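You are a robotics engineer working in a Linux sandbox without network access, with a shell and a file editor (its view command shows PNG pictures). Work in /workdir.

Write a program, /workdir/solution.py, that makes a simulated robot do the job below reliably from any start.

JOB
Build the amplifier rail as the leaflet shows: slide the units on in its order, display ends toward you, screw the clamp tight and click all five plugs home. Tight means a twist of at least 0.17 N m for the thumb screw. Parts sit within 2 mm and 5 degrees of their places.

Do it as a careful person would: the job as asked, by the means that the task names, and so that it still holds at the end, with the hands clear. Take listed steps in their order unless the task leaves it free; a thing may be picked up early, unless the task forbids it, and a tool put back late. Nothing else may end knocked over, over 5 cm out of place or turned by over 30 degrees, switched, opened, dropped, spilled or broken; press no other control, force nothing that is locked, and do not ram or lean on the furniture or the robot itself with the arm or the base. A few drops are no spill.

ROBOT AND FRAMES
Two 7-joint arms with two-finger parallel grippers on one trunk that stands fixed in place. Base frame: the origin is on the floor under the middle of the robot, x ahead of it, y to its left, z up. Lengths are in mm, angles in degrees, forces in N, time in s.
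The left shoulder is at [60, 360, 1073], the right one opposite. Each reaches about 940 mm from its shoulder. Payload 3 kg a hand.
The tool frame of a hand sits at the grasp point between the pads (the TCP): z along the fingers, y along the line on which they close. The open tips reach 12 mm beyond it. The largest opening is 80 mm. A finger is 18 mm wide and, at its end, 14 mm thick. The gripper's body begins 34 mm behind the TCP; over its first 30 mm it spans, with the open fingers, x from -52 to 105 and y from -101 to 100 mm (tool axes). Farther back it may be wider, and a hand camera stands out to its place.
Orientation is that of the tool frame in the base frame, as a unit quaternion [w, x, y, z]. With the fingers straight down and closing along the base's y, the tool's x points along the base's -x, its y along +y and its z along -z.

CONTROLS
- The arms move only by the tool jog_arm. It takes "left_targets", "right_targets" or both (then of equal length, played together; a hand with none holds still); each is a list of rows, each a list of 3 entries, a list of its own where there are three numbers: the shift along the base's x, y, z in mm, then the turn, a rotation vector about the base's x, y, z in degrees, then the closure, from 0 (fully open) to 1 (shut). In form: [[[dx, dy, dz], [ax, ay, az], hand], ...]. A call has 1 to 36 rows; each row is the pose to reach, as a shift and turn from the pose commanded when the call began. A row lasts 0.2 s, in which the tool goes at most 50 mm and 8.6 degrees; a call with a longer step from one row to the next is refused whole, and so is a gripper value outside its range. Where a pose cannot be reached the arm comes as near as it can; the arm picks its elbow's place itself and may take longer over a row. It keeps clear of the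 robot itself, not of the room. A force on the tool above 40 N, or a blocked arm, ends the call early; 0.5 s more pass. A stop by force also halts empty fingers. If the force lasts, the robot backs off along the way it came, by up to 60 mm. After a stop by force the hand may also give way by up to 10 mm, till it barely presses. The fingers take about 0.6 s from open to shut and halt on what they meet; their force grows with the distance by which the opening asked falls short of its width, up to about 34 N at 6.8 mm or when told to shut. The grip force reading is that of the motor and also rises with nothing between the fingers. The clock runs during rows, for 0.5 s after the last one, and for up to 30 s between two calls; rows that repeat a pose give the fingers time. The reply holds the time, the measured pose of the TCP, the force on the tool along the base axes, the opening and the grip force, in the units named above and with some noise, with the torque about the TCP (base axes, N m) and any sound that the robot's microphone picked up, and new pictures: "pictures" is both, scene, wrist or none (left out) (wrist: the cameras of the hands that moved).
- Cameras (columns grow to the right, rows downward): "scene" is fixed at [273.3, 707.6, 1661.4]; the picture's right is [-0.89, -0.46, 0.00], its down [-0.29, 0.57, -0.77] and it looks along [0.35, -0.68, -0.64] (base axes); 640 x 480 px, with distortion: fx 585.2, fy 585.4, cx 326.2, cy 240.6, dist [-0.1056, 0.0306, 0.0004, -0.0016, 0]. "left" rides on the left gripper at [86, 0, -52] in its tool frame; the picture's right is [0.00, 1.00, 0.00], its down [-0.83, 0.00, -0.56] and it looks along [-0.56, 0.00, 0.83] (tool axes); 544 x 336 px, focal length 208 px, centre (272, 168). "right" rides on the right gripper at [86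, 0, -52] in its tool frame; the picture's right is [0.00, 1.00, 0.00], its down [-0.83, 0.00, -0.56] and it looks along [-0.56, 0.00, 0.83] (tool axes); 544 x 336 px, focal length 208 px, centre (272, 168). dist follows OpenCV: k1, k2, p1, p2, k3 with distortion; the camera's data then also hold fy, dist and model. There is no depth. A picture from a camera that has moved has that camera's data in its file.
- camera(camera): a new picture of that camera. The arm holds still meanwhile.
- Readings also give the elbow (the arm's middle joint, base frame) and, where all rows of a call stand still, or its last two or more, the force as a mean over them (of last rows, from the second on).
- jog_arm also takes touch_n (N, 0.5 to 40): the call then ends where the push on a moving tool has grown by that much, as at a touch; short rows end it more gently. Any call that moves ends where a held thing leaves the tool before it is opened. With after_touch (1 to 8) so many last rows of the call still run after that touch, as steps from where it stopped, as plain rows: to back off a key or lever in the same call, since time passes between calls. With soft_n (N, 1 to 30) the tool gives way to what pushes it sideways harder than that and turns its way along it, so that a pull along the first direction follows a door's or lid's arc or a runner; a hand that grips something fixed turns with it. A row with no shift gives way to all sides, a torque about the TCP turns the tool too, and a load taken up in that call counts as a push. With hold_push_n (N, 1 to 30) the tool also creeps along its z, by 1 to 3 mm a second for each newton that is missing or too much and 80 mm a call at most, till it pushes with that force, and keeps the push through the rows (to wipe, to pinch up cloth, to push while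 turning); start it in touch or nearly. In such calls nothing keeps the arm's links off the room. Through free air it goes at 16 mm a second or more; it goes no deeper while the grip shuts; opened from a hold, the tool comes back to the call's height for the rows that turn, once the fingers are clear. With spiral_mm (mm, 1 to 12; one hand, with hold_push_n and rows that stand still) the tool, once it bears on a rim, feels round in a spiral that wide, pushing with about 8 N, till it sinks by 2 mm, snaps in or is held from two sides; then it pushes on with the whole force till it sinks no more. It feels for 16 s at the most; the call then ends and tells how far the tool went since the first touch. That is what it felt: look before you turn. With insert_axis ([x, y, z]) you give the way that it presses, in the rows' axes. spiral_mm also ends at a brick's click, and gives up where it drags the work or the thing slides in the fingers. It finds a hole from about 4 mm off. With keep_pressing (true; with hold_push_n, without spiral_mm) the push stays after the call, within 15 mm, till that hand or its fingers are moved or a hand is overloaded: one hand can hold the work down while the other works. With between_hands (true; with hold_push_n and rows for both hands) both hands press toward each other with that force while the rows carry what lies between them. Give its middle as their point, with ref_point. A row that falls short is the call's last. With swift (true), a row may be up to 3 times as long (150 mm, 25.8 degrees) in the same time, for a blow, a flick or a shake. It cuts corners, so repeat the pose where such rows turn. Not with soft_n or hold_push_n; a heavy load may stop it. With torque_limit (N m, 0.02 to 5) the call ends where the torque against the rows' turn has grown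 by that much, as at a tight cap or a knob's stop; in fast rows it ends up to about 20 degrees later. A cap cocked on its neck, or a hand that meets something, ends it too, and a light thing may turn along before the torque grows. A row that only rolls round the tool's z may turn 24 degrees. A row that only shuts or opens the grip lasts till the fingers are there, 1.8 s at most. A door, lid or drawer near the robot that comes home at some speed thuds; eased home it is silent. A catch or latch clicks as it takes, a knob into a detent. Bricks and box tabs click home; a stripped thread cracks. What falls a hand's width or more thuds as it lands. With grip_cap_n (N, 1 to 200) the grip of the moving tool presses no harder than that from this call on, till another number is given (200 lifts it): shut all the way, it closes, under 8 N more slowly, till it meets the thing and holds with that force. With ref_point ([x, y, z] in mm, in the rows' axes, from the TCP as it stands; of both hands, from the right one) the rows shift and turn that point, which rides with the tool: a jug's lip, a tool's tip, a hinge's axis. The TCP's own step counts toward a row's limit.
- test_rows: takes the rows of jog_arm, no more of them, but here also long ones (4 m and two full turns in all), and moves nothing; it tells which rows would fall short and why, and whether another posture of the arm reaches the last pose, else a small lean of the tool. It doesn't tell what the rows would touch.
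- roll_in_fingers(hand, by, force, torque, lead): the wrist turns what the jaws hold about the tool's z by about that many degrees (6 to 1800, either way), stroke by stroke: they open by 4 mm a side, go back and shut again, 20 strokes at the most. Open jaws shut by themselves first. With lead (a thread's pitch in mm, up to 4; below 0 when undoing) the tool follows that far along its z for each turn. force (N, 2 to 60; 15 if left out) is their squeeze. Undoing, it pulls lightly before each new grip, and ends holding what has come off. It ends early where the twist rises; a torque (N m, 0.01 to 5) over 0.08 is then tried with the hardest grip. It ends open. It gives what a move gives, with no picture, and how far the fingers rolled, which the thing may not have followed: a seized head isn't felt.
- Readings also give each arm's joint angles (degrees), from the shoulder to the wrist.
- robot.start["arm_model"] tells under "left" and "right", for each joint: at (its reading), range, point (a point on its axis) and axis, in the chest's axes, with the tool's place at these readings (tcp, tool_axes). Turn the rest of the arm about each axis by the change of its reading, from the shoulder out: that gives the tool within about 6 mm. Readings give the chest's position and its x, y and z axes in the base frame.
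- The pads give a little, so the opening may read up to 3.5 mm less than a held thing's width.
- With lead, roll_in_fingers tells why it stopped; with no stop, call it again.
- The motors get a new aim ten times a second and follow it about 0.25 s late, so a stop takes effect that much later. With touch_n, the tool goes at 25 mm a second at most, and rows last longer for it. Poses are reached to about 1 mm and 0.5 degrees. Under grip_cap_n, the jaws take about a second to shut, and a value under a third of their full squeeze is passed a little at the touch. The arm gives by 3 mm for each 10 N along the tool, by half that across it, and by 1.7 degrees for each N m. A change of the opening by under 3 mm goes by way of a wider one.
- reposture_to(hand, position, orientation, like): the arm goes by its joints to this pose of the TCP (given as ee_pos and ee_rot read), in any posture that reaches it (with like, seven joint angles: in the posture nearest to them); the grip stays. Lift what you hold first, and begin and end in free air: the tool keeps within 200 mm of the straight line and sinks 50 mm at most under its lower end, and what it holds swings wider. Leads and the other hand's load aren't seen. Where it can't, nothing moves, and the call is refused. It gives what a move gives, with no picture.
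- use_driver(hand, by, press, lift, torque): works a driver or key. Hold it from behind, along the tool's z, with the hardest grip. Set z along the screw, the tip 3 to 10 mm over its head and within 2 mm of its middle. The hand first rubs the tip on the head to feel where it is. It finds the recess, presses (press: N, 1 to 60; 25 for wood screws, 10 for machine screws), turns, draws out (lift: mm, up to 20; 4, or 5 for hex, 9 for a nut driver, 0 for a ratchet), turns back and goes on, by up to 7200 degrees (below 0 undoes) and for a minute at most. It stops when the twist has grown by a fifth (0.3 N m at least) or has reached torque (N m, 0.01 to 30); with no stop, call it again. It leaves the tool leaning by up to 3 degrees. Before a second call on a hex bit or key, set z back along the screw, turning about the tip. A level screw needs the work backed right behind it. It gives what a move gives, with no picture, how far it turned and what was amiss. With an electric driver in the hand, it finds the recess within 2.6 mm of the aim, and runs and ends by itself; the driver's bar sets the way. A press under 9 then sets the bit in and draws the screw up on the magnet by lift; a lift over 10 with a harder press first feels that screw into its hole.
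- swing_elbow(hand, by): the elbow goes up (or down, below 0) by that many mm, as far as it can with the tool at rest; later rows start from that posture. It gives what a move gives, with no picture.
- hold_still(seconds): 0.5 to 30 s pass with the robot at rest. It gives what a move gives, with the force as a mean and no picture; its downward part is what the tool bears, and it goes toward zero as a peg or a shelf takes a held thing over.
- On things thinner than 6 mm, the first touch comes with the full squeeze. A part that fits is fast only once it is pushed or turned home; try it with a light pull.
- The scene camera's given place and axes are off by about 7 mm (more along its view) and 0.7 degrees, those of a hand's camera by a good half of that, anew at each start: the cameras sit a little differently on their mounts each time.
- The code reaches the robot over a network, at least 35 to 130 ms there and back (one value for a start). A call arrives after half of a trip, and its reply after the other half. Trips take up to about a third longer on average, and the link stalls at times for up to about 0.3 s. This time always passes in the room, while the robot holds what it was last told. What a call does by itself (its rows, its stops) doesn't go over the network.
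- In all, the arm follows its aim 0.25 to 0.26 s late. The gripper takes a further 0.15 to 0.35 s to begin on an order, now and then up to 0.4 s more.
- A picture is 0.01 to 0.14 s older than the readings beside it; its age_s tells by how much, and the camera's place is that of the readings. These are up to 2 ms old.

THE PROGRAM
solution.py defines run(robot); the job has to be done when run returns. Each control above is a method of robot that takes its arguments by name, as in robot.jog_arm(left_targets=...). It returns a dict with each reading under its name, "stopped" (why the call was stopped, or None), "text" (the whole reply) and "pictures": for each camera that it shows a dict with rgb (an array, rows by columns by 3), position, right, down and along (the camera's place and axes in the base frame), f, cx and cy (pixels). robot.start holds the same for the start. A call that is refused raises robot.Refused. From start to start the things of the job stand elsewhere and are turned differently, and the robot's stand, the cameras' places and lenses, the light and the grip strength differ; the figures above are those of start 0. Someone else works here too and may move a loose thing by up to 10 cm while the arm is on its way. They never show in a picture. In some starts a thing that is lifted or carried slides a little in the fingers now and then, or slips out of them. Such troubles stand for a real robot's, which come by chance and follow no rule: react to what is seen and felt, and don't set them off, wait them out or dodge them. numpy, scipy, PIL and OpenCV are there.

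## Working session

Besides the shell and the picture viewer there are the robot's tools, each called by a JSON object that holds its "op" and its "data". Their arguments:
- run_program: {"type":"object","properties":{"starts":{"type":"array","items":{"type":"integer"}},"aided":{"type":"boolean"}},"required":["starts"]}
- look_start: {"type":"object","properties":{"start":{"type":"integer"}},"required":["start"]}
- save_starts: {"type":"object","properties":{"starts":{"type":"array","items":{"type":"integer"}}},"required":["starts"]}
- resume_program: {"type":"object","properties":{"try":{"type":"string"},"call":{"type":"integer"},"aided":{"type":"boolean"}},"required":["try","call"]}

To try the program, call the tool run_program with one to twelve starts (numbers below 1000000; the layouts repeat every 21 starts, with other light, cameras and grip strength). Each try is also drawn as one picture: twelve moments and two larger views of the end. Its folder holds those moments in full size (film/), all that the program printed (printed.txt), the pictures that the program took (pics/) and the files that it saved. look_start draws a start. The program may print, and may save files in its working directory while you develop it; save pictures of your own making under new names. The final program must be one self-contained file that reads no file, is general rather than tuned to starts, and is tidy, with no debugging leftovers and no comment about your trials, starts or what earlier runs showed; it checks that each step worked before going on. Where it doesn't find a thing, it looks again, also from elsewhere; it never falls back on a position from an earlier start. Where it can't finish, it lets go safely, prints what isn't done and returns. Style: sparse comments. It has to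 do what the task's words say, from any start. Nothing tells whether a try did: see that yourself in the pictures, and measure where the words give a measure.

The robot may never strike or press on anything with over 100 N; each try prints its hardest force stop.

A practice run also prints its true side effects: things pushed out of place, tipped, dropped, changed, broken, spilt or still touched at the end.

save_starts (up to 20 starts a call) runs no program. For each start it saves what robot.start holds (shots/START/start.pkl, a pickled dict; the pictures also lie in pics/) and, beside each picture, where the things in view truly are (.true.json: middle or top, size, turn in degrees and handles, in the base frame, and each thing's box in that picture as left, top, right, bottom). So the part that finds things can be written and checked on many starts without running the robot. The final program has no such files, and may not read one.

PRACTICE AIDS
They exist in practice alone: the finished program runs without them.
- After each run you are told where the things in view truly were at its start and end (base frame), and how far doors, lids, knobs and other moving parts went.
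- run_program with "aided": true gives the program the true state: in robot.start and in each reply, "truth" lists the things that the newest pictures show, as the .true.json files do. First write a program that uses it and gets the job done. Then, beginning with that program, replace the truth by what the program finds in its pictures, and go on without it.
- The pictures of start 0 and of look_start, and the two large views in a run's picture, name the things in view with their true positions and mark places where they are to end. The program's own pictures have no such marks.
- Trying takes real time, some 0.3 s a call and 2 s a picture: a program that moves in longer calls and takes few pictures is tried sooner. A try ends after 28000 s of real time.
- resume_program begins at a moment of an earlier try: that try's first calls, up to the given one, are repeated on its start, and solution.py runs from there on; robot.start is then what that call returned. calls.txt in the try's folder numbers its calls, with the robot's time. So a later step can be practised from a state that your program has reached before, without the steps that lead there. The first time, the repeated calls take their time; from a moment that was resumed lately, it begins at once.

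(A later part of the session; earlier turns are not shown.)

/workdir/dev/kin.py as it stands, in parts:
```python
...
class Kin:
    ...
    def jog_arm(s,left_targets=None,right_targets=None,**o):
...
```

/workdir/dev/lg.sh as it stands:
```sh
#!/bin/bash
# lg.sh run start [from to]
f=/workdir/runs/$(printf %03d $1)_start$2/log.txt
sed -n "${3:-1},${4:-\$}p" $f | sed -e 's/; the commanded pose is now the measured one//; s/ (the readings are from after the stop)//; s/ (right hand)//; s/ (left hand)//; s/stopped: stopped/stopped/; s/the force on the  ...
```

```bash
cd /workdir; for s in 6049 6051 6052 6055; do echo $s; tail -32 runs/042_start$s/calls.txt | tr '\n' ';'; echo; done; cd dev; W=220 ./lg.sh 39 4050 | tail -22; cat > ../solution.py <<'EOF'
def run(robot):
    def show(tag, r):
        print(tag, r["right_ee_pos"], r["right_contact_force"], r["right_grip_width"], r.get("stopped"),
              [l for l in r["text"].splitlines() if "heard" in l])
    show("start", robot.start)
    for _ in range(6):
        show("pull", robot.jog_arm(right_targets=[[[0, 0, 0.7], [0, 0, 0], 1]] * 3))
EOF
```

```text
6049
454 951.2 s jog_arm;455 952.2 s jog_arm;456 953.2 s jog_arm;457 955.8 s jog_arm;458 957.4 s jog_arm;459 958.8 s jog_arm;460 962.1 s jog_arm;461 964.1 s jog_arm;462 964.2 s camera;463 965.7 s jog_arm;464 966.7 s jog_arm;465 967.7 s jog_arm;466 967.8 s camera;467 969.1 s jog_arm;468 970.1 s jog_arm;469 971.1 s jog_arm;470 972.3 s jog_arm;471 973.4 s jog_arm;472 974.4 s jog_arm;473 975.4 s jog_arm;474 976.4 s jog_arm;475 977.4 s jog_arm;476 980.5 s jog_arm;477 985.3 s jog_arm;478 986.3 s jog_arm;479 987.5 s jog_arm;480 991.4 s jog_arm;481 992.4 s jog_arm;482 994.0 s jog_arm;483 996.1 s jog_arm;484 996.2 s camera;485 999.8 s jog_arm;
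6051
449 960.7 s jog_arm;450 960.8 s camera;451 962.6 s jog_arm;452 963.6 s jog_arm;453 964.5 s jog_arm;454 965.5 s jog_arm;455 967.9 s jog_arm;456 969.5 s jog_arm;457 970.9 s jog_arm;458 974.9 s jog_arm;459 976.5 s jog_arm;460 976.6 s camera;461 978.1 s jog_arm;462 979.1 s jog_arm;463 980.1 s jog_arm;464 980.2 s camera;465 981.6 s jog_arm;466 982.6 s jog_arm;467 984.0 s jog_arm;468 985.0 s jog_arm;469 986.0 s jog_arm;470 987.0 s jog_arm;471 987.9 s jog_arm;472 988.9 s jog_arm;473 991.8 s jog_arm;474 998.7 s jog_arm;475 1003.1 s jog_arm;476 1004.1 s jog_arm;477 1005.5 s jog_arm;478 1007.5 s jog_arm;479 1007.5 s camera;480 1011.0 s jog_arm;
6052
471 1004.8 s jog_arm;472 1005.7 s jog_arm;473 1009.1 s jog_arm;474 1011.5 s jog_arm;475 1011.6 s camera;476 1013.5 s jog_arm;477 1014.5 s jog_arm;478 1015.6 s jog_arm;479 1018.0 s jog_arm;480 1019.6 s jog_arm;481 1021.1 s jog_arm;482 1024.7 s jog_arm;483 1026.3 s jog_arm;484 1026.4 s camera;485 1028.0 s jog_arm;486 1028.1 s camera;487 1029.5 s jog_arm;488 1030.5 s jog_arm;489 1031.6 s jog_arm;490 1032.8 s jog_arm;491 1033.8 s jog_arm;492 1034.8 s jog_arm;493 1035.9 s jog_arm;494 1036.9 s jog_arm;495 1037.9 s jog_arm;496 1040.1 s jog_arm;497 1049.3 s jog_arm;498 1050.3 s jog_arm;499 1052.1 s jog_arm;500 1054.2 s jog_arm;501 1054.3 s camera;502 1057.8 s jog_arm;
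6055
564 1146.9 s reposture_to;565 1149.5 s jog_arm;566 1151.9 s jog_arm;567 1152.0 s camera;568 1153.8 s jog_arm;569 1154.8 s jog_arm;570 1155.8 s jog_arm;571 1156.8 s jog_arm;572 1159.4 s jog_arm;573 1161.0 s jog_arm;574 1162.4 s jog_arm;575 1167.1 s jog_arm;576 1169.1 s jog_arm;577 1169.2 s camera;578 1171.0 s jog_arm;579 1172.0 s jog_arm;580 1172.1 s camera;581 1173.5 s jog_arm;582 1174.5 s jog_arm;583 1175.7 s jog_arm;584 1176.7 s jog_arm;585 1177.7 s jog_arm;586 1178.8 s jog_arm;587 1179.8 s jog_arm;588 1180.8 s jog_arm;589 1183.8 s jog_arm;590 1189.0 s jog_arm;591 1190.0 s jog_arm;592 1191.6 s jog_arm;593 1193.6 s jog_arm;594 1193.7 s camera;595 1197.2 s jog_arm;
 1083 plug_in green plug in the gateway
 1083 hover right green plug@[-44.8 -104.8 12.] yaw160 tilt0 q0.00/0.00 grip[-5. 0. 23.3] z[0. 0. -1.] w24 3
 1089 pic 76
 1089 seen green plug@[-43.6 -104.7 12.] yaw160 tilt0 q0.80/0.55
 1089 = [green plug@[-43.6 -104.7 12.] yaw160 tilt0 q0.80/0.55, view] 0s
 1089 grasp right green plug@[-43.6 -104.7 12.] yaw160 tilt0 q0.00/0.00 grip[-5. 0. 23.3] z[0. 0. -1.] w24
 1098 = None w 22.8 F [0.8 0.7 -0.3] 0s
 1106 pic 77
 1106 = view green plug@[12.2 24.2 84.5] yaw-90 tilt1 q0.00/0.62 grip[-5.3 -0. 24.7] z[0.03 0. -1.] w24 w 22.8 0s
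 1106 = None [775.75 -87.55 740.] -90.01 0s
 1106 over_hole green plug in the gateway 0
 1109 pic 78
 1109 = view green plug@[12.7 23.9 76.1] yaw-90 tilt0 q0.00/0.63 grip[-5.3 -0.1 24.7] z[0.03 0. -1.] w24 w 22.8 0s
 1109 = None [775.81 -87.41 740.] -90.03 0s
 1117 = None load [12.1 23.1 54.] 0s
 1125 > r [6.1 23.5 67.2] load [11.3 23.7 42.5] F [-5.4 -2.4 18.1] w 22.8 elbow 182.6 | heard: snap
 1129 confirm green plug in the gateway
 1129 pic 79
 1129 = None [775.62 -87.29 740.] -90.03 0s
 1129 seen_in green plug in the gateway [view]
 1129 = green plug@[11.8 23.3 54.4] yaw-90 tilt1 q0.56/0.65 0s
 1129 = 0.0 0s
```

{"op": "resume_program", "data": {"try": "042_start6049", "call": 481}}

```text
start 6049: the program ran to its end; ended at 1000 s after 6 calls; force stops 0; side effects: ar terminal is still touched; picture: runs/043_start6049/film.png
truly, at the start (base frame, mm): gateway unit middle [569.0, -199.0, 758.0], turned 172.0 degrees; rail amplifier middle [687.0, -368.0, 759.0], turned 121.0 degrees; rail amplifier middle [705.0, -299.0, 759.0], turned 66.0 degrees; rail amplifier middle [657.0, -219.0, 759.0], turned 46.0 degrees; rail amplifier middle [636.0, -125.0, 759.0], turned -149.0 degrees; end unit middle [696.0, -449.0, 758.0], turned 166.0 degrees; end clamp middle [821.0, -500.0, 750.0], turned -17.0 degrees; terminal plug middle [818.0, 31.0, 752.0], turned -88.0 degrees; amplifier plug middle [582.0, -95.0, 752.0], turned -150.0 degrees; amplifier plug middle [762.0, -127.0, 758.0], turned -150.0 degrees; amplifier plug middle [806.0, -114.0, 752.0], turned 81.0 degrees; amplifier plug middle [674.0, 200.0, 752.0], turned 8.0 degrees; thumb screw middle [587.0, 162.0, 748.0], turned -74.0 degrees; plug board middle [715.0, 102.0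, 753.0], turned -90.0 degrees
truly, at the end (base frame, mm): gateway unit middle [725.0, -51.0, 773.0], turned -90.0 degrees; rail amplifier middle [725.0, -69.0, 774.0], turned -90.0 degrees; rail amplifier middle [725.0, -81.0, 774.0], turned -90.0 degrees; rail amplifier middle [725.0, -93.0, 774.0], turned -90.0 degrees; rail amplifier middle [725.0, -105.0, 774.0], turned -90.0 degrees; end unit middle [725.0, -117.0, 773.0], turned -90.0 degrees; end clamp middle [725.0, -132.0, 765.0], turned 90.0 degrees; terminal plug middle [749.0, -51.0, 796.0], turned -89.0 degrees; amplifier plug middle [749.0, -105.0, 795.0], turned -90.0 degrees; amplifier plug middle [748.0, -93.0, 795.0], turned -91.0 degrees; amplifier plug middle [749.0, -81.0, 795.0], turned 90.0 degrees; amplifier plug middle [748.0, -69.0, 795.0], turned 90.0 degrees; thumb screw middle [725.0, -131.0, 782.0], turned -44.0 degrees; plug board middle [715.0, 102.0, 753.0], turned -90.0 degrees; amplifier rail leaflet middle [957.0, -77.0, 873.0], turned -91.0 degrees; blue work shorts middle [673.0, 665.0, 743.0]
start [749.3, -43.9, 807.2] [-2.1, 1.2, -0.3] 23.4 None []
pull [749.3, -43.9, 807.2] [-2.6, 2.4, -0.7] 23.4 None []
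pull [749.0, -43.9, 807.6] [-1.9, 1.1, -2.3] 23.4 None []
pull [748.7, -44.1, 807.7] [-1.0, 2.3, -2.8] 23.4 None []
pull [748.7, -44.1, 807.7] [-0.9, 3.4, -4.8] 23.4 None []
pull [748.4, -44.0, 807.8] [-0.9, 1.5, -4.1] 23.4 None []
pull [748.4, -44.0, 807.9] [-2.8, 1.4, -6.8] 23.4 None []
```

{"op": "resume_program", "data": {"try": "042_start6051", "call": 476}}

```text
start 6051: the program ran to its end; ended at 1011 s after 6 calls; force stops 0; side effects: ar terminal is still touched; picture: runs/044_start6051/film.png
truly, at the start (base frame, mm): gateway unit middle [826.0, -518.0, 758.0], turned -6.0 degrees; rail amplifier middle [630.0, -412.0, 759.0], turned -140.0 degrees; rail amplifier middle [642.0, -323.0, 759.0], turned -178.0 degrees; rail amplifier middle [750.0, -460.0, 759.0], turned 111.0 degrees; rail amplifier middle [639.0, -201.0, 759.0], turned 101.0 degrees; end unit middle [794.0, -232.0, 758.0], turned -179.0 degrees; end clamp middle [579.0, -313.0, 750.0], turned 168.0 degrees; terminal plug middle [678.0, 162.0, 752.0], turned -177.0 degrees; amplifier plug middle [794.0, -156.0, 752.0], turned 0.0 degrees; amplifier plug middle [577.0, -85.0, 752.0], turned -143.0 degrees; amplifier plug middle [807.0, 72.0, 752.0], turned -90.0 degrees; amplifier plug middle [688.0, -114.0, 758.0], turned -109.0 degrees; thumb screw middle [790.0, -39.0, 748.0], turned -72.0 degrees; plug board middle [715.0, 52.0, 753.0], turned -90.0 degrees
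truly, at the end (base frame, mm): gateway unit middle [725.0, -100.0, 773.0], turned -90.0 degrees; rail amplifier middle [725.0, -118.0, 774.0], turned -90.0 degrees; rail amplifier middle [725.0, -130.0, 774.0], turned -90.0 degrees; rail amplifier middle [725.0, -142.0, 774.0], turned -90.0 degrees; rail amplifier middle [725.0, -154.0, 774.0], turned -90.0 degrees; end unit middle [725.0, -166.0, 773.0], turned -90.0 degrees; end clamp middle [725.0, -181.0, 765.0], turned -90.0 degrees; terminal plug middle [748.0, -101.0, 796.0], turned 89.0 degrees; amplifier plug middle [748.0, -154.0, 795.0], turned 90.0 degrees; amplifier plug middle [748.0, -142.0, 795.0], turned -90.0 degrees; amplifier plug middle [748.0, -118.0, 795.0], turned 90.0 degrees; amplifier plug middle [748.0, -130.0, 795.0], turned -89.0 degrees; thumb screw middle [725.0, -181.0, 782.0], turned -78.0 degrees; plug board middle [715.0, 52.0, 753.0], turned -90.0 degrees; amplifier rail leaflet middle [941.0, -160.0, 873.0], turned -88.0 degrees; blue work shorts middle [673.0, 615.0, 743.0]
start [748.5, -95.4, 808.7] [0.2, -0.8, -0.2] 23.4 None []
pull [748.5, -95.4, 808.7] [-0.9, 0.4, 0.5] 23.4 None []
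pull [748.1, -95.3, 809.2] [-1.0, 0.3, -1.5] 23.4 None []
pull [747.9, -95.4, 809.3] [0.1, 0.0, -2.8] 23.4 None []
pull [748.3, -95.4, 809.2] [-2.6, 0.6, -4.0] 23.4 None []
pull [747.8, -95.5, 809.4] [-2.1, 1.0, -8.0] 23.4 None []
pull [747.8, -95.5, 809.4] [-1.9, 1.0, -7.8] 23.4 None []
```

```bash
cd /workdir; grep -h -B3 -A5 "resists" runs/03[0-69]_*/log.txt | sed -e 's/  */ /g' | cut -c1-170 | head -70
```

```text
(no output)
```

```bash
cd /workdir; cat > solution.py <<'EOF'
def run(robot):
    def show(tag, r):
        print(tag, r["right_ee_pos"], r["right_contact_force"], r["right_grip_width"], r.get("stopped"),
              [l for l in r["text"].splitlines() if "heard" in l])
        return r["right_contact_force"][2]
    show("start", robot.start)
    for _ in range(12):
        if show("push", robot.jog_arm(right_targets=[[[0, 0, -1.5], [0, 0, 0], 1]] * 3)) > 27:
            break
    for _ in range(14):
        if show("pull", robot.jog_arm(right_targets=[[[0, 0, 1.5], [0, 0, 0], 1]] * 3)) < -15:
            break
EOF
```

```text
(no output)
```

{"op": "resume_program", "data": {"try": "042_start6049", "call": 481}}

```text
start 6049: the program ran to its end; ended at 1024 s after 26 calls; force stops 0; side effects: ar terminal is still touched; picture: runs/045_start6049/film.png
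truly, at the start (base frame, mm): gateway unit middle [569.0, -199.0, 758.0], turned 172.0 degrees; rail amplifier middle [687.0, -368.0, 759.0], turned 121.0 degrees; rail amplifier middle [705.0, -299.0, 759.0], turned 66.0 degrees; rail amplifier middle [657.0, -219.0, 759.0], turned 46.0 degrees; rail amplifier middle [636.0, -125.0, 759.0], turned -149.0 degrees; end unit middle [696.0, -449.0, 758.0], turned 166.0 degrees; end clamp middle [821.0, -500.0, 750.0], turned -17.0 degrees; terminal plug middle [818.0, 31.0, 752.0], turned -88.0 degrees; amplifier plug middle [582.0, -95.0, 752.0], turned -150.0 degrees; amplifier plug middle [762.0, -127.0, 758.0], turned -150.0 degrees; amplifier plug middle [806.0, -114.0, 752.0], turned 81.0 degrees; amplifier plug middle [674.0, 200.0, 752.0], turned 8.0 degrees; thumb screw middle [587.0, 162.0, 748.0], turned -74.0 degrees; plug board middle [715.0, 102.0, 753.0], turned -90.0 degrees
truly, at the end (base frame, mm): gateway unit middle [725.0, -51.0, 774.0], turned -90.0 degrees; rail amplifier middle [725.0, -69.0, 774.0], turned -90.0 degrees; rail amplifier middle [725.0, -81.0, 774.0], turned -90.0 degrees; rail amplifier middle [725.0, -93.0, 774.0], turned -90.0 degrees; rail amplifier middle [725.0, -105.0, 774.0], turned -90.0 degrees; end unit middle [725.0, -117.0, 773.0], turned -90.0 degrees; end clamp middle [725.0, -132.0, 765.0], turned 90.0 degrees; terminal plug middle [749.0, -51.0, 796.0], turned -89.0 degrees; amplifier plug middle [749.0, -105.0, 795.0], turned -90.0 degrees; amplifier plug middle [748.0, -93.0, 795.0], turned -91.0 degrees; amplifier plug middle [749.0, -81.0, 795.0], turned 90.0 degrees; amplifier plug middle [748.0, -69.0, 795.0], turned 90.0 degrees; thumb screw middle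 [725.0, -131.0, 782.0], turned -44.0 degrees; plug board middle [715.0, 102.0, 753.0], turned -90.0 degrees; amplifier rail leaflet middle [957.0, -77.0, 873.0], turned -91.0 degrees; blue work shorts middle [673.0, 665.0, 743.0]
start [749.3, -43.9, 807.2] [-2.1, 1.2, -0.3] 23.4 None []
push [749.3, -43.8, 807.1] [-3.1, 0.8, 2.6] 23.4 None []
push [749.3, -43.8, 807.1] [-3.6, 0.2, 4.2] 23.4 None []
push [749.3, -43.9, 807.0] [-3.9, 1.2, 7.3] 23.4 None []
push [749.3, -43.9, 807.0] [-5.0, 0.6, 8.9] 23.4 None []
push [749.2, -43.9, 806.4] [-6.7, -1.5, 13.6] 23.4 None []
push [749.3, -43.9, 806.3] [-7.4, -1.9, 14.4] 23.4 None []
push [749.2, -44.0, 806.3] [-6.7, 0.0, 16.6] 23.4 None []
push [749.2, -43.9, 806.2] [-7.7, -0.3, 19.8] 23.4 None []
push [749.6, -43.8, 805.9] [-11.2, -2.8, 22.5] 23.4 None []
push [749.5, -43.7, 805.9] [-9.0, -3.7, 22.0] 23.4 None []
push [750.0, -43.5, 805.7] [-14.3, -4.4, 26.7] 23.4 None []
push [749.9, -43.5, 805.6] [-11.9, -2.9, 27.8] 23.4 None []
pull [750.0, -43.4, 805.6] [-14.1, -3.7, 26.5] 23.5 None []
pull [750.0, -43.4, 805.6] [-13.7, -2.8, 23.8] 23.5 None []
pull [750.0, -43.3, 805.6] [-12.3, -3.5, 21.7] 23.5 None []
pull [750.0, -43.3, 805.6] [-11.4, -2.4, 20.7] 23.5 None []
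pull [749.9, -43.3, 805.7] [-9.8, -2.1, 16.9] 23.5 None []
pull [749.9, -43.3, 805.7] [-8.7, -0.1, 13.6] 23.5 None []
pull [749.8, -43.4, 805.7] [-7.1, 0.3, 10.4] 23.5 None []
pull [749.8, -43.4, 805.8] [-5.8, 0.1, 7.8] 23.5 None []
pull [749.8, -43.4, 805.8] [-5.3, 0.2, 6.7] 23.5 None []
pull [749.7, -43.5, 805.9] [-3.6, 1.4, 3.2] 23.5 None []
pull [749.5, -44.0, 806.0] [0.0, 2.0, 1.9] 23.5 None []
pull [749.5, -44.0, 806.0] [-1.7, 3.0, 0.0] 23.5 None []
pull [748.7, -43.9, 806.8] [-0.2, 3.4, -4.3] 23.5 None []
pull [748.6, -44.0, 806.9] [1.6, 3.5, -4.5] 23.5 None []
```

{"op": "resume_program", "data": {"try": "042_start6051", "call": 476}}

```text
start 6051: the program ran to its end; ended at 1035 s after 26 calls; force stops 0; side effects: ar terminal is still touched; picture: runs/046_start6051/film.png
truly, at the start (base frame, mm): gateway unit middle [826.0, -518.0, 758.0], turned -6.0 degrees; rail amplifier middle [630.0, -412.0, 759.0], turned -140.0 degrees; rail amplifier middle [642.0, -323.0, 759.0], turned -178.0 degrees; rail amplifier middle [750.0, -460.0, 759.0], turned 111.0 degrees; rail amplifier middle [639.0, -201.0, 759.0], turned 101.0 degrees; end unit middle [794.0, -232.0, 758.0], turned -179.0 degrees; end clamp middle [579.0, -313.0, 750.0], turned 168.0 degrees; terminal plug middle [678.0, 162.0, 752.0], turned -177.0 degrees; amplifier plug middle [794.0, -156.0, 752.0], turned 0.0 degrees; amplifier plug middle [577.0, -85.0, 752.0], turned -143.0 degrees; amplifier plug middle [807.0, 72.0, 752.0], turned -90.0 degrees; amplifier plug middle [688.0, -114.0, 758.0], turned -109.0 degrees; thumb screw middle [790.0, -39.0, 748.0], turned -72.0 degrees; plug board middle [715.0, 52.0, 753.0], turned -90.0 degrees
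truly, at the end (base frame, mm): gateway unit middle [725.0, -100.0, 773.0], turned -90.0 degrees; rail amplifier middle [725.0, -118.0, 774.0], turned -90.0 degrees; rail amplifier middle [725.0, -130.0, 774.0], turned -90.0 degrees; rail amplifier middle [725.0, -142.0, 774.0], turned -90.0 degrees; rail amplifier middle [725.0, -154.0, 774.0], turned -90.0 degrees; end unit middle [725.0, -166.0, 773.0], turned -90.0 degrees; end clamp middle [725.0, -181.0, 765.0], turned -90.0 degrees; terminal plug middle [748.0, -101.0, 796.0], turned 89.0 degrees; amplifier plug middle [748.0, -154.0, 795.0], turned 90.0 degrees; amplifier plug middle [748.0, -142.0, 795.0], turned -90.0 degrees; amplifier plug middle [748.0, -118.0, 795.0], turned 90.0 degrees; amplifier plug middle [748.0, -130.0, 795.0], turned -89.0 degrees; thumb screw middle [725.0, -181.0, 782.0], turned -78.0 degrees; plug board middle [715.0, 52.0, 753.0], turned -90.0 degrees; amplifier rail leaflet middle [941.0, -160.0, 873.0], turned -88.0 degrees; blue work shorts middle [673.0, 615.0, 743.0]
start [748.5, -95.4, 808.7] [0.2, -0.8, -0.2] 23.4 None []
push [748.7, -95.3, 808.6] [-1.4, 0.1, 3.6] 23.4 None []
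push [748.8, -95.3, 808.6] [-2.0, -0.4, 5.0] 23.4 None []
push [748.8, -95.3, 808.6] [-2.1, -1.4, 7.0] 23.4 None []
push [748.9, -95.3, 808.5] [-4.8, -1.6, 10.7] 23.4 None []
push [748.9, -95.3, 808.5] [-5.6, -1.8, 12.0] 23.4 None []
push [749.0, -95.2, 808.4] [-6.6, -2.0, 15.5] 23.4 None []
push [749.0, -95.2, 808.3] [-7.9, -3.1, 17.3] 23.4 None []
push [749.2, -94.9, 808.3] [-9.1, -3.5, 19.5] 23.4 None []
push [749.2, -94.8, 808.1] [-7.5, -3.0, 21.6] 23.4 None []
push [749.3, -94.7, 808.0] [-7.6, -2.5, 22.8] 23.4 None []
push [749.4, -94.6, 807.3] [-8.9, -3.9, 26.7] 23.4 None []
push [749.5, -94.5, 807.1] [-10.3, -4.1, 29.3] 23.4 None []
pull [749.5, -94.5, 807.1] [-8.2, -4.2, 26.5] 23.4 None []
pull [749.4, -94.5, 807.1] [-6.6, -2.8, 22.5] 23.4 None []
pull [749.4, -94.5, 807.2] [-5.9, -2.6, 20.8] 23.4 None []
pull [749.4, -94.5, 807.2] [-5.0, -2.5, 18.5] 23.4 None []
pull [749.3, -94.5, 807.2] [-3.3, -0.9, 15.4] 23.4 None []
pull [749.3, -94.6, 807.2] [-4.3, -1.0, 14.0] 23.4 None []
pull [749.2, -94.6, 807.2] [-1.2, 0.3, 10.3] 23.4 None []
pull [749.1, -94.6, 807.3] [-2.3, 0.8, 7.6] 23.4 None []
pull [749.0, -94.6, 807.4] [0.3, 1.0, 4.2] 23.4 None []
pull [749.2, -94.7, 807.3] [-1.7, 0.3, 3.9] 23.4 None []
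pull [749.0, -94.8, 807.7] [0.6, -0.3, -1.0] 23.4 None []
pull [749.0, -94.9, 808.0] [-0.8, -0.1, -2.2] 23.4 None []
pull [748.9, -95.0, 808.2] [-1.7, 2.4, -4.3] 23.4 None []
pull [748.5, -94.9, 808.4] [-1.4, 3.3, -6.9] 23.4 None []
```

```bash
cd /workdir; cat > solution.py <<'EOF'
def run(robot):
    print([l for l in robot.start["text"].splitlines() if not l.startswith(("left", "chest"))])
EOF
```

```text
(no output)
```

{"op": "resume_program", "data": {"try": "042_start6049", "call": 477}}

```text
start 6049: the program ran to its end; ended at 985 s after 0 calls; force stops 0; side effects: ar terminal is still touched; picture: runs/047_start6049/film.png
truly, at the start (base frame, mm): gateway unit middle [569.0, -199.0, 758.0], turned 172.0 degrees; rail amplifier middle [687.0, -368.0, 759.0], turned 121.0 degrees; rail amplifier middle [705.0, -299.0, 759.0], turned 66.0 degrees; rail amplifier middle [657.0, -219.0, 759.0], turned 46.0 degrees; rail amplifier middle [636.0, -125.0, 759.0], turned -149.0 degrees; end unit middle [696.0, -449.0, 758.0], turned 166.0 degrees; end clamp middle [821.0, -500.0, 750.0], turned -17.0 degrees; terminal plug middle [818.0, 31.0, 752.0], turned -88.0 degrees; amplifier plug middle [582.0, -95.0, 752.0], turned -150.0 degrees; amplifier plug middle [762.0, -127.0, 758.0], turned -150.0 degrees; amplifier plug middle [806.0, -114.0, 752.0], turned 81.0 degrees; amplifier plug middle [674.0, 200.0, 752.0], turned 8.0 degrees; thumb screw middle [587.0, 162.0, 748.0], turned -74.0 degrees; plug board middle [715.0, 102.0, 753.0], turned -90.0 degrees
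truly, at the end (base frame, mm): gateway unit middle [725.0, -51.0, 773.0], turned -90.0 degrees; rail amplifier middle [725.0, -69.0, 774.0], turned -90.0 degrees; rail amplifier middle [725.0, -81.0, 774.0], turned -90.0 degrees; rail amplifier middle [725.0, -93.0, 774.0], turned -90.0 degrees; rail amplifier middle [725.0, -105.0, 774.0], turned -90.0 degrees; end unit middle [725.0, -117.0, 773.0], turned -90.0 degrees; end clamp middle [725.0, -132.0, 765.0], turned 90.0 degrees; terminal plug middle [749.0, -51.0, 797.0], turned -89.0 degrees; amplifier plug middle [749.0, -105.0, 795.0], turned -90.0 degrees; amplifier plug middle [748.0, -93.0, 795.0], turned -91.0 degrees; amplifier plug middle [749.0, -81.0, 795.0], turned 90.0 degrees; amplifier plug middle [748.0, -69.0, 795.0], turned 89.0 degrees; thumb screw middle [725.0, -131.0, 782.0], turned -44.0 degrees; plug board middle [715.0, 102.0, 753.0], turned -90.0 degrees; amplifier rail leaflet middle [957.0, -77.0, 873.0], turned -91.0 degrees; blue work shorts middle [673.0, 665.0, 743.0]
['clock: 985.3', 'right_ee_pos: [748.5, -43.7, 808.5]', 'right_ee_rot: [0.004, 0.709, -0.705, 0.004]', 'right_contact_force: [-2.9, -0.5, -2.6]', 'right_wrist_torque: [0.0, 0.04, 0.0]', 'right_grip_width: 23.4', 'right_grasp_force: 26.9', 'right_joint angles: [21.1, 57.6, 5.5, 68.2, -6.4, 54.6, -62.5]', 'right_elbow: [347.9, -240.7, 1174.2]', "right joints allow a turn about the tool's z of: [200.0, -160.0]", "stopped in row 21 (right hand): the force on the tool changed by as much as was asked; the commanded pose now lies on the row's line, as far along as the tool got"]
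```

{"op": "resume_program", "data": {"try": "042_start6049", "call": 480}}

```text
start 6049: the program ran to its end; ended at 991 s after 0 calls; force stops 0; side effects: ar terminal is still touched; picture: runs/048_start6049/film.png
truly, at the start (base frame, mm): gateway unit middle [569.0, -199.0, 758.0], turned 172.0 degrees; rail amplifier middle [687.0, -368.0, 759.0], turned 121.0 degrees; rail amplifier middle [705.0, -299.0, 759.0], turned 66.0 degrees; rail amplifier middle [657.0, -219.0, 759.0], turned 46.0 degrees; rail amplifier middle [636.0, -125.0, 759.0], turned -149.0 degrees; end unit middle [696.0, -449.0, 758.0], turned 166.0 degrees; end clamp middle [821.0, -500.0, 750.0], turned -17.0 degrees; terminal plug middle [818.0, 31.0, 752.0], turned -88.0 degrees; amplifier plug middle [582.0, -95.0, 752.0], turned -150.0 degrees; amplifier plug middle [762.0, -127.0, 758.0], turned -150.0 degrees; amplifier plug middle [806.0, -114.0, 752.0], turned 81.0 degrees; amplifier plug middle [674.0, 200.0, 752.0], turned 8.0 degrees; thumb screw middle [587.0, 162.0, 748.0], turned -74.0 degrees; plug board middle [715.0, 102.0, 753.0], turned -90.0 degrees
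truly, at the end (base frame, mm): gateway unit middle [726.0, -51.0, 773.0], turned -90.0 degrees; rail amplifier middle [725.0, -69.0, 774.0], turned -90.0 degrees; rail amplifier middle [725.0, -81.0, 774.0], turned -90.0 degrees; rail amplifier middle [725.0, -93.0, 774.0], turned -90.0 degrees; rail amplifier middle [725.0, -105.0, 774.0], turned -90.0 degrees; end unit middle [725.0, -117.0, 773.0], turned -90.0 degrees; end clamp middle [725.0, -132.0, 765.0], turned 90.0 degrees; terminal plug middle [749.0, -51.0, 796.0], turned -89.0 degrees; amplifier plug middle [749.0, -105.0, 795.0], turned -90.0 degrees; amplifier plug middle [748.0, -93.0, 795.0], turned -91.0 degrees; amplifier plug middle [749.0, -81.0, 795.0], turned 91.0 degrees; amplifier plug middle [748.0, -69.0, 795.0], turned 90.0 degrees; thumb screw middle [725.0, -131.0, 782.0], turned -44.0 degrees; plug board middle [715.0, 102.0, 753.0], turned -90.0 degrees; amplifier rail leaflet middle [957.0, -77.0, 873.0], turned -91.0 degrees; blue work shorts middle [673.0, 665.0, 743.0]
['clock: 991.4', 'right_ee_pos: [749.2, -43.9, 807.1]', 'right_ee_rot: [0.002, 0.708, -0.706, 0.004]', 'right_contact_force: [-2.1, -0.3, -0.5]', 'right_wrist_torque: [-0.02, 0.03, -0.03]', 'right_grip_width: 23.4', 'right_grasp_force: 26.9', 'right_joint angles: [21.0, 57.8, 5.6, 68.2, -6.5, 54.4, -62.5]', 'right_elbow: [348.9, -240.7, 1173.2]', "right joints allow a turn about the tool's z of: [200.0, -160.0]", 'heard: snap', "stopped in row 15 (right hand): the force on the tool changed by as much as was asked; the commanded pose now lies on the row's line, as far along as the tool got"]
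```

```bash
cd /workdir; cat > solution.py <<'EOF'
def run(robot):
    def show(tag, r):
        print(tag, r["right_ee_pos"], r["right_contact_force"], r.get("stopped"), [l for l in r["text"].splitlines() if "heard" in l or "hardest" in l])
    show("rest", robot.jog_arm(right_targets=[[[0, 0, 0], [0, 0, 0], 1]] * 2))
    for n, force in ((22, 26), (25, 29)):
        show("push", robot.jog_arm(right_targets=[[[0, 0, -0.7 * k], [0, 0, 0], 1] for k in range(1, n + 1)], touch_n=force))
EOF
```

```text
(no output)
```

{"op": "resume_program", "data": {"try": "042_start6049", "call": 477}}

```text
start 6049: the program ran to its end; ended at 996 s after 3 calls; force stops 1, the hardest at 40 N; side effects: ar terminal is still touched; picture: runs/049_start6049/film.png
truly, at the start (base frame, mm): gateway unit middle [569.0, -199.0, 758.0], turned 172.0 degrees; rail amplifier middle [687.0, -368.0, 759.0], turned 121.0 degrees; rail amplifier middle [705.0, -299.0, 759.0], turned 66.0 degrees; rail amplifier middle [657.0, -219.0, 759.0], turned 46.0 degrees; rail amplifier middle [636.0, -125.0, 759.0], turned -149.0 degrees; end unit middle [696.0, -449.0, 758.0], turned 166.0 degrees; end clamp middle [821.0, -500.0, 750.0], turned -17.0 degrees; terminal plug middle [818.0, 31.0, 752.0], turned -88.0 degrees; amplifier plug middle [582.0, -95.0, 752.0], turned -150.0 degrees; amplifier plug middle [762.0, -127.0, 758.0], turned -150.0 degrees; amplifier plug middle [806.0, -114.0, 752.0], turned 81.0 degrees; amplifier plug middle [674.0, 200.0, 752.0], turned 8.0 degrees; thumb screw middle [587.0, 162.0, 748.0], turned -74.0 degrees; plug board middle [715.0, 102.0, 753.0], turned -90.0 degrees
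truly, at the end (base frame, mm): gateway unit middle [726.0, -51.0, 773.0], turned -90.0 degrees; rail amplifier middle [725.0, -69.0, 774.0], turned -90.0 degrees; rail amplifier middle [725.0, -81.0, 774.0], turned -90.0 degrees; rail amplifier middle [725.0, -93.0, 774.0], turned -90.0 degrees; rail amplifier middle [725.0, -105.0, 774.0], turned -90.0 degrees; end unit middle [725.0, -117.0, 773.0], turned -90.0 degrees; end clamp middle [725.0, -132.0, 765.0], turned 90.0 degrees; terminal plug middle [750.0, -50.0, 795.0], turned -90.0 degrees; amplifier plug middle [749.0, -105.0, 795.0], turned -90.0 degrees; amplifier plug middle [748.0, -93.0, 795.0], turned -91.0 degrees; amplifier plug middle [749.0, -81.0, 795.0], turned 90.0 degrees; amplifier plug middle [748.0, -69.0, 795.0], turned 90.0 degrees; thumb screw middle [725.0, -131.0, 782.0], turned -44.0 degrees; plug board middle [715.0, 102.0, 753.0], turned -90.0 degrees; amplifier rail leaflet middle [957.0, -77.0, 873.0], turned -91.0 degrees; blue work shorts middle [673.0, 665.0, 743.0]
rest [748.6, -43.7, 808.5] [-2.4, -0.2, -1.9] None []
push [749.6, -43.5, 806.1] [-14.8, -3.3, 18.0] None ['heard: snap']
push [749.7, -42.7, 803.5] [-6.3, -3.0, 2.1] stopped in row 18 (right hand): the force on the tool passed its limit at 40 N (the readings are from after the stop); the commanded pose is now the measured one ['stops so far: 1, the hardest at 40 N']
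```

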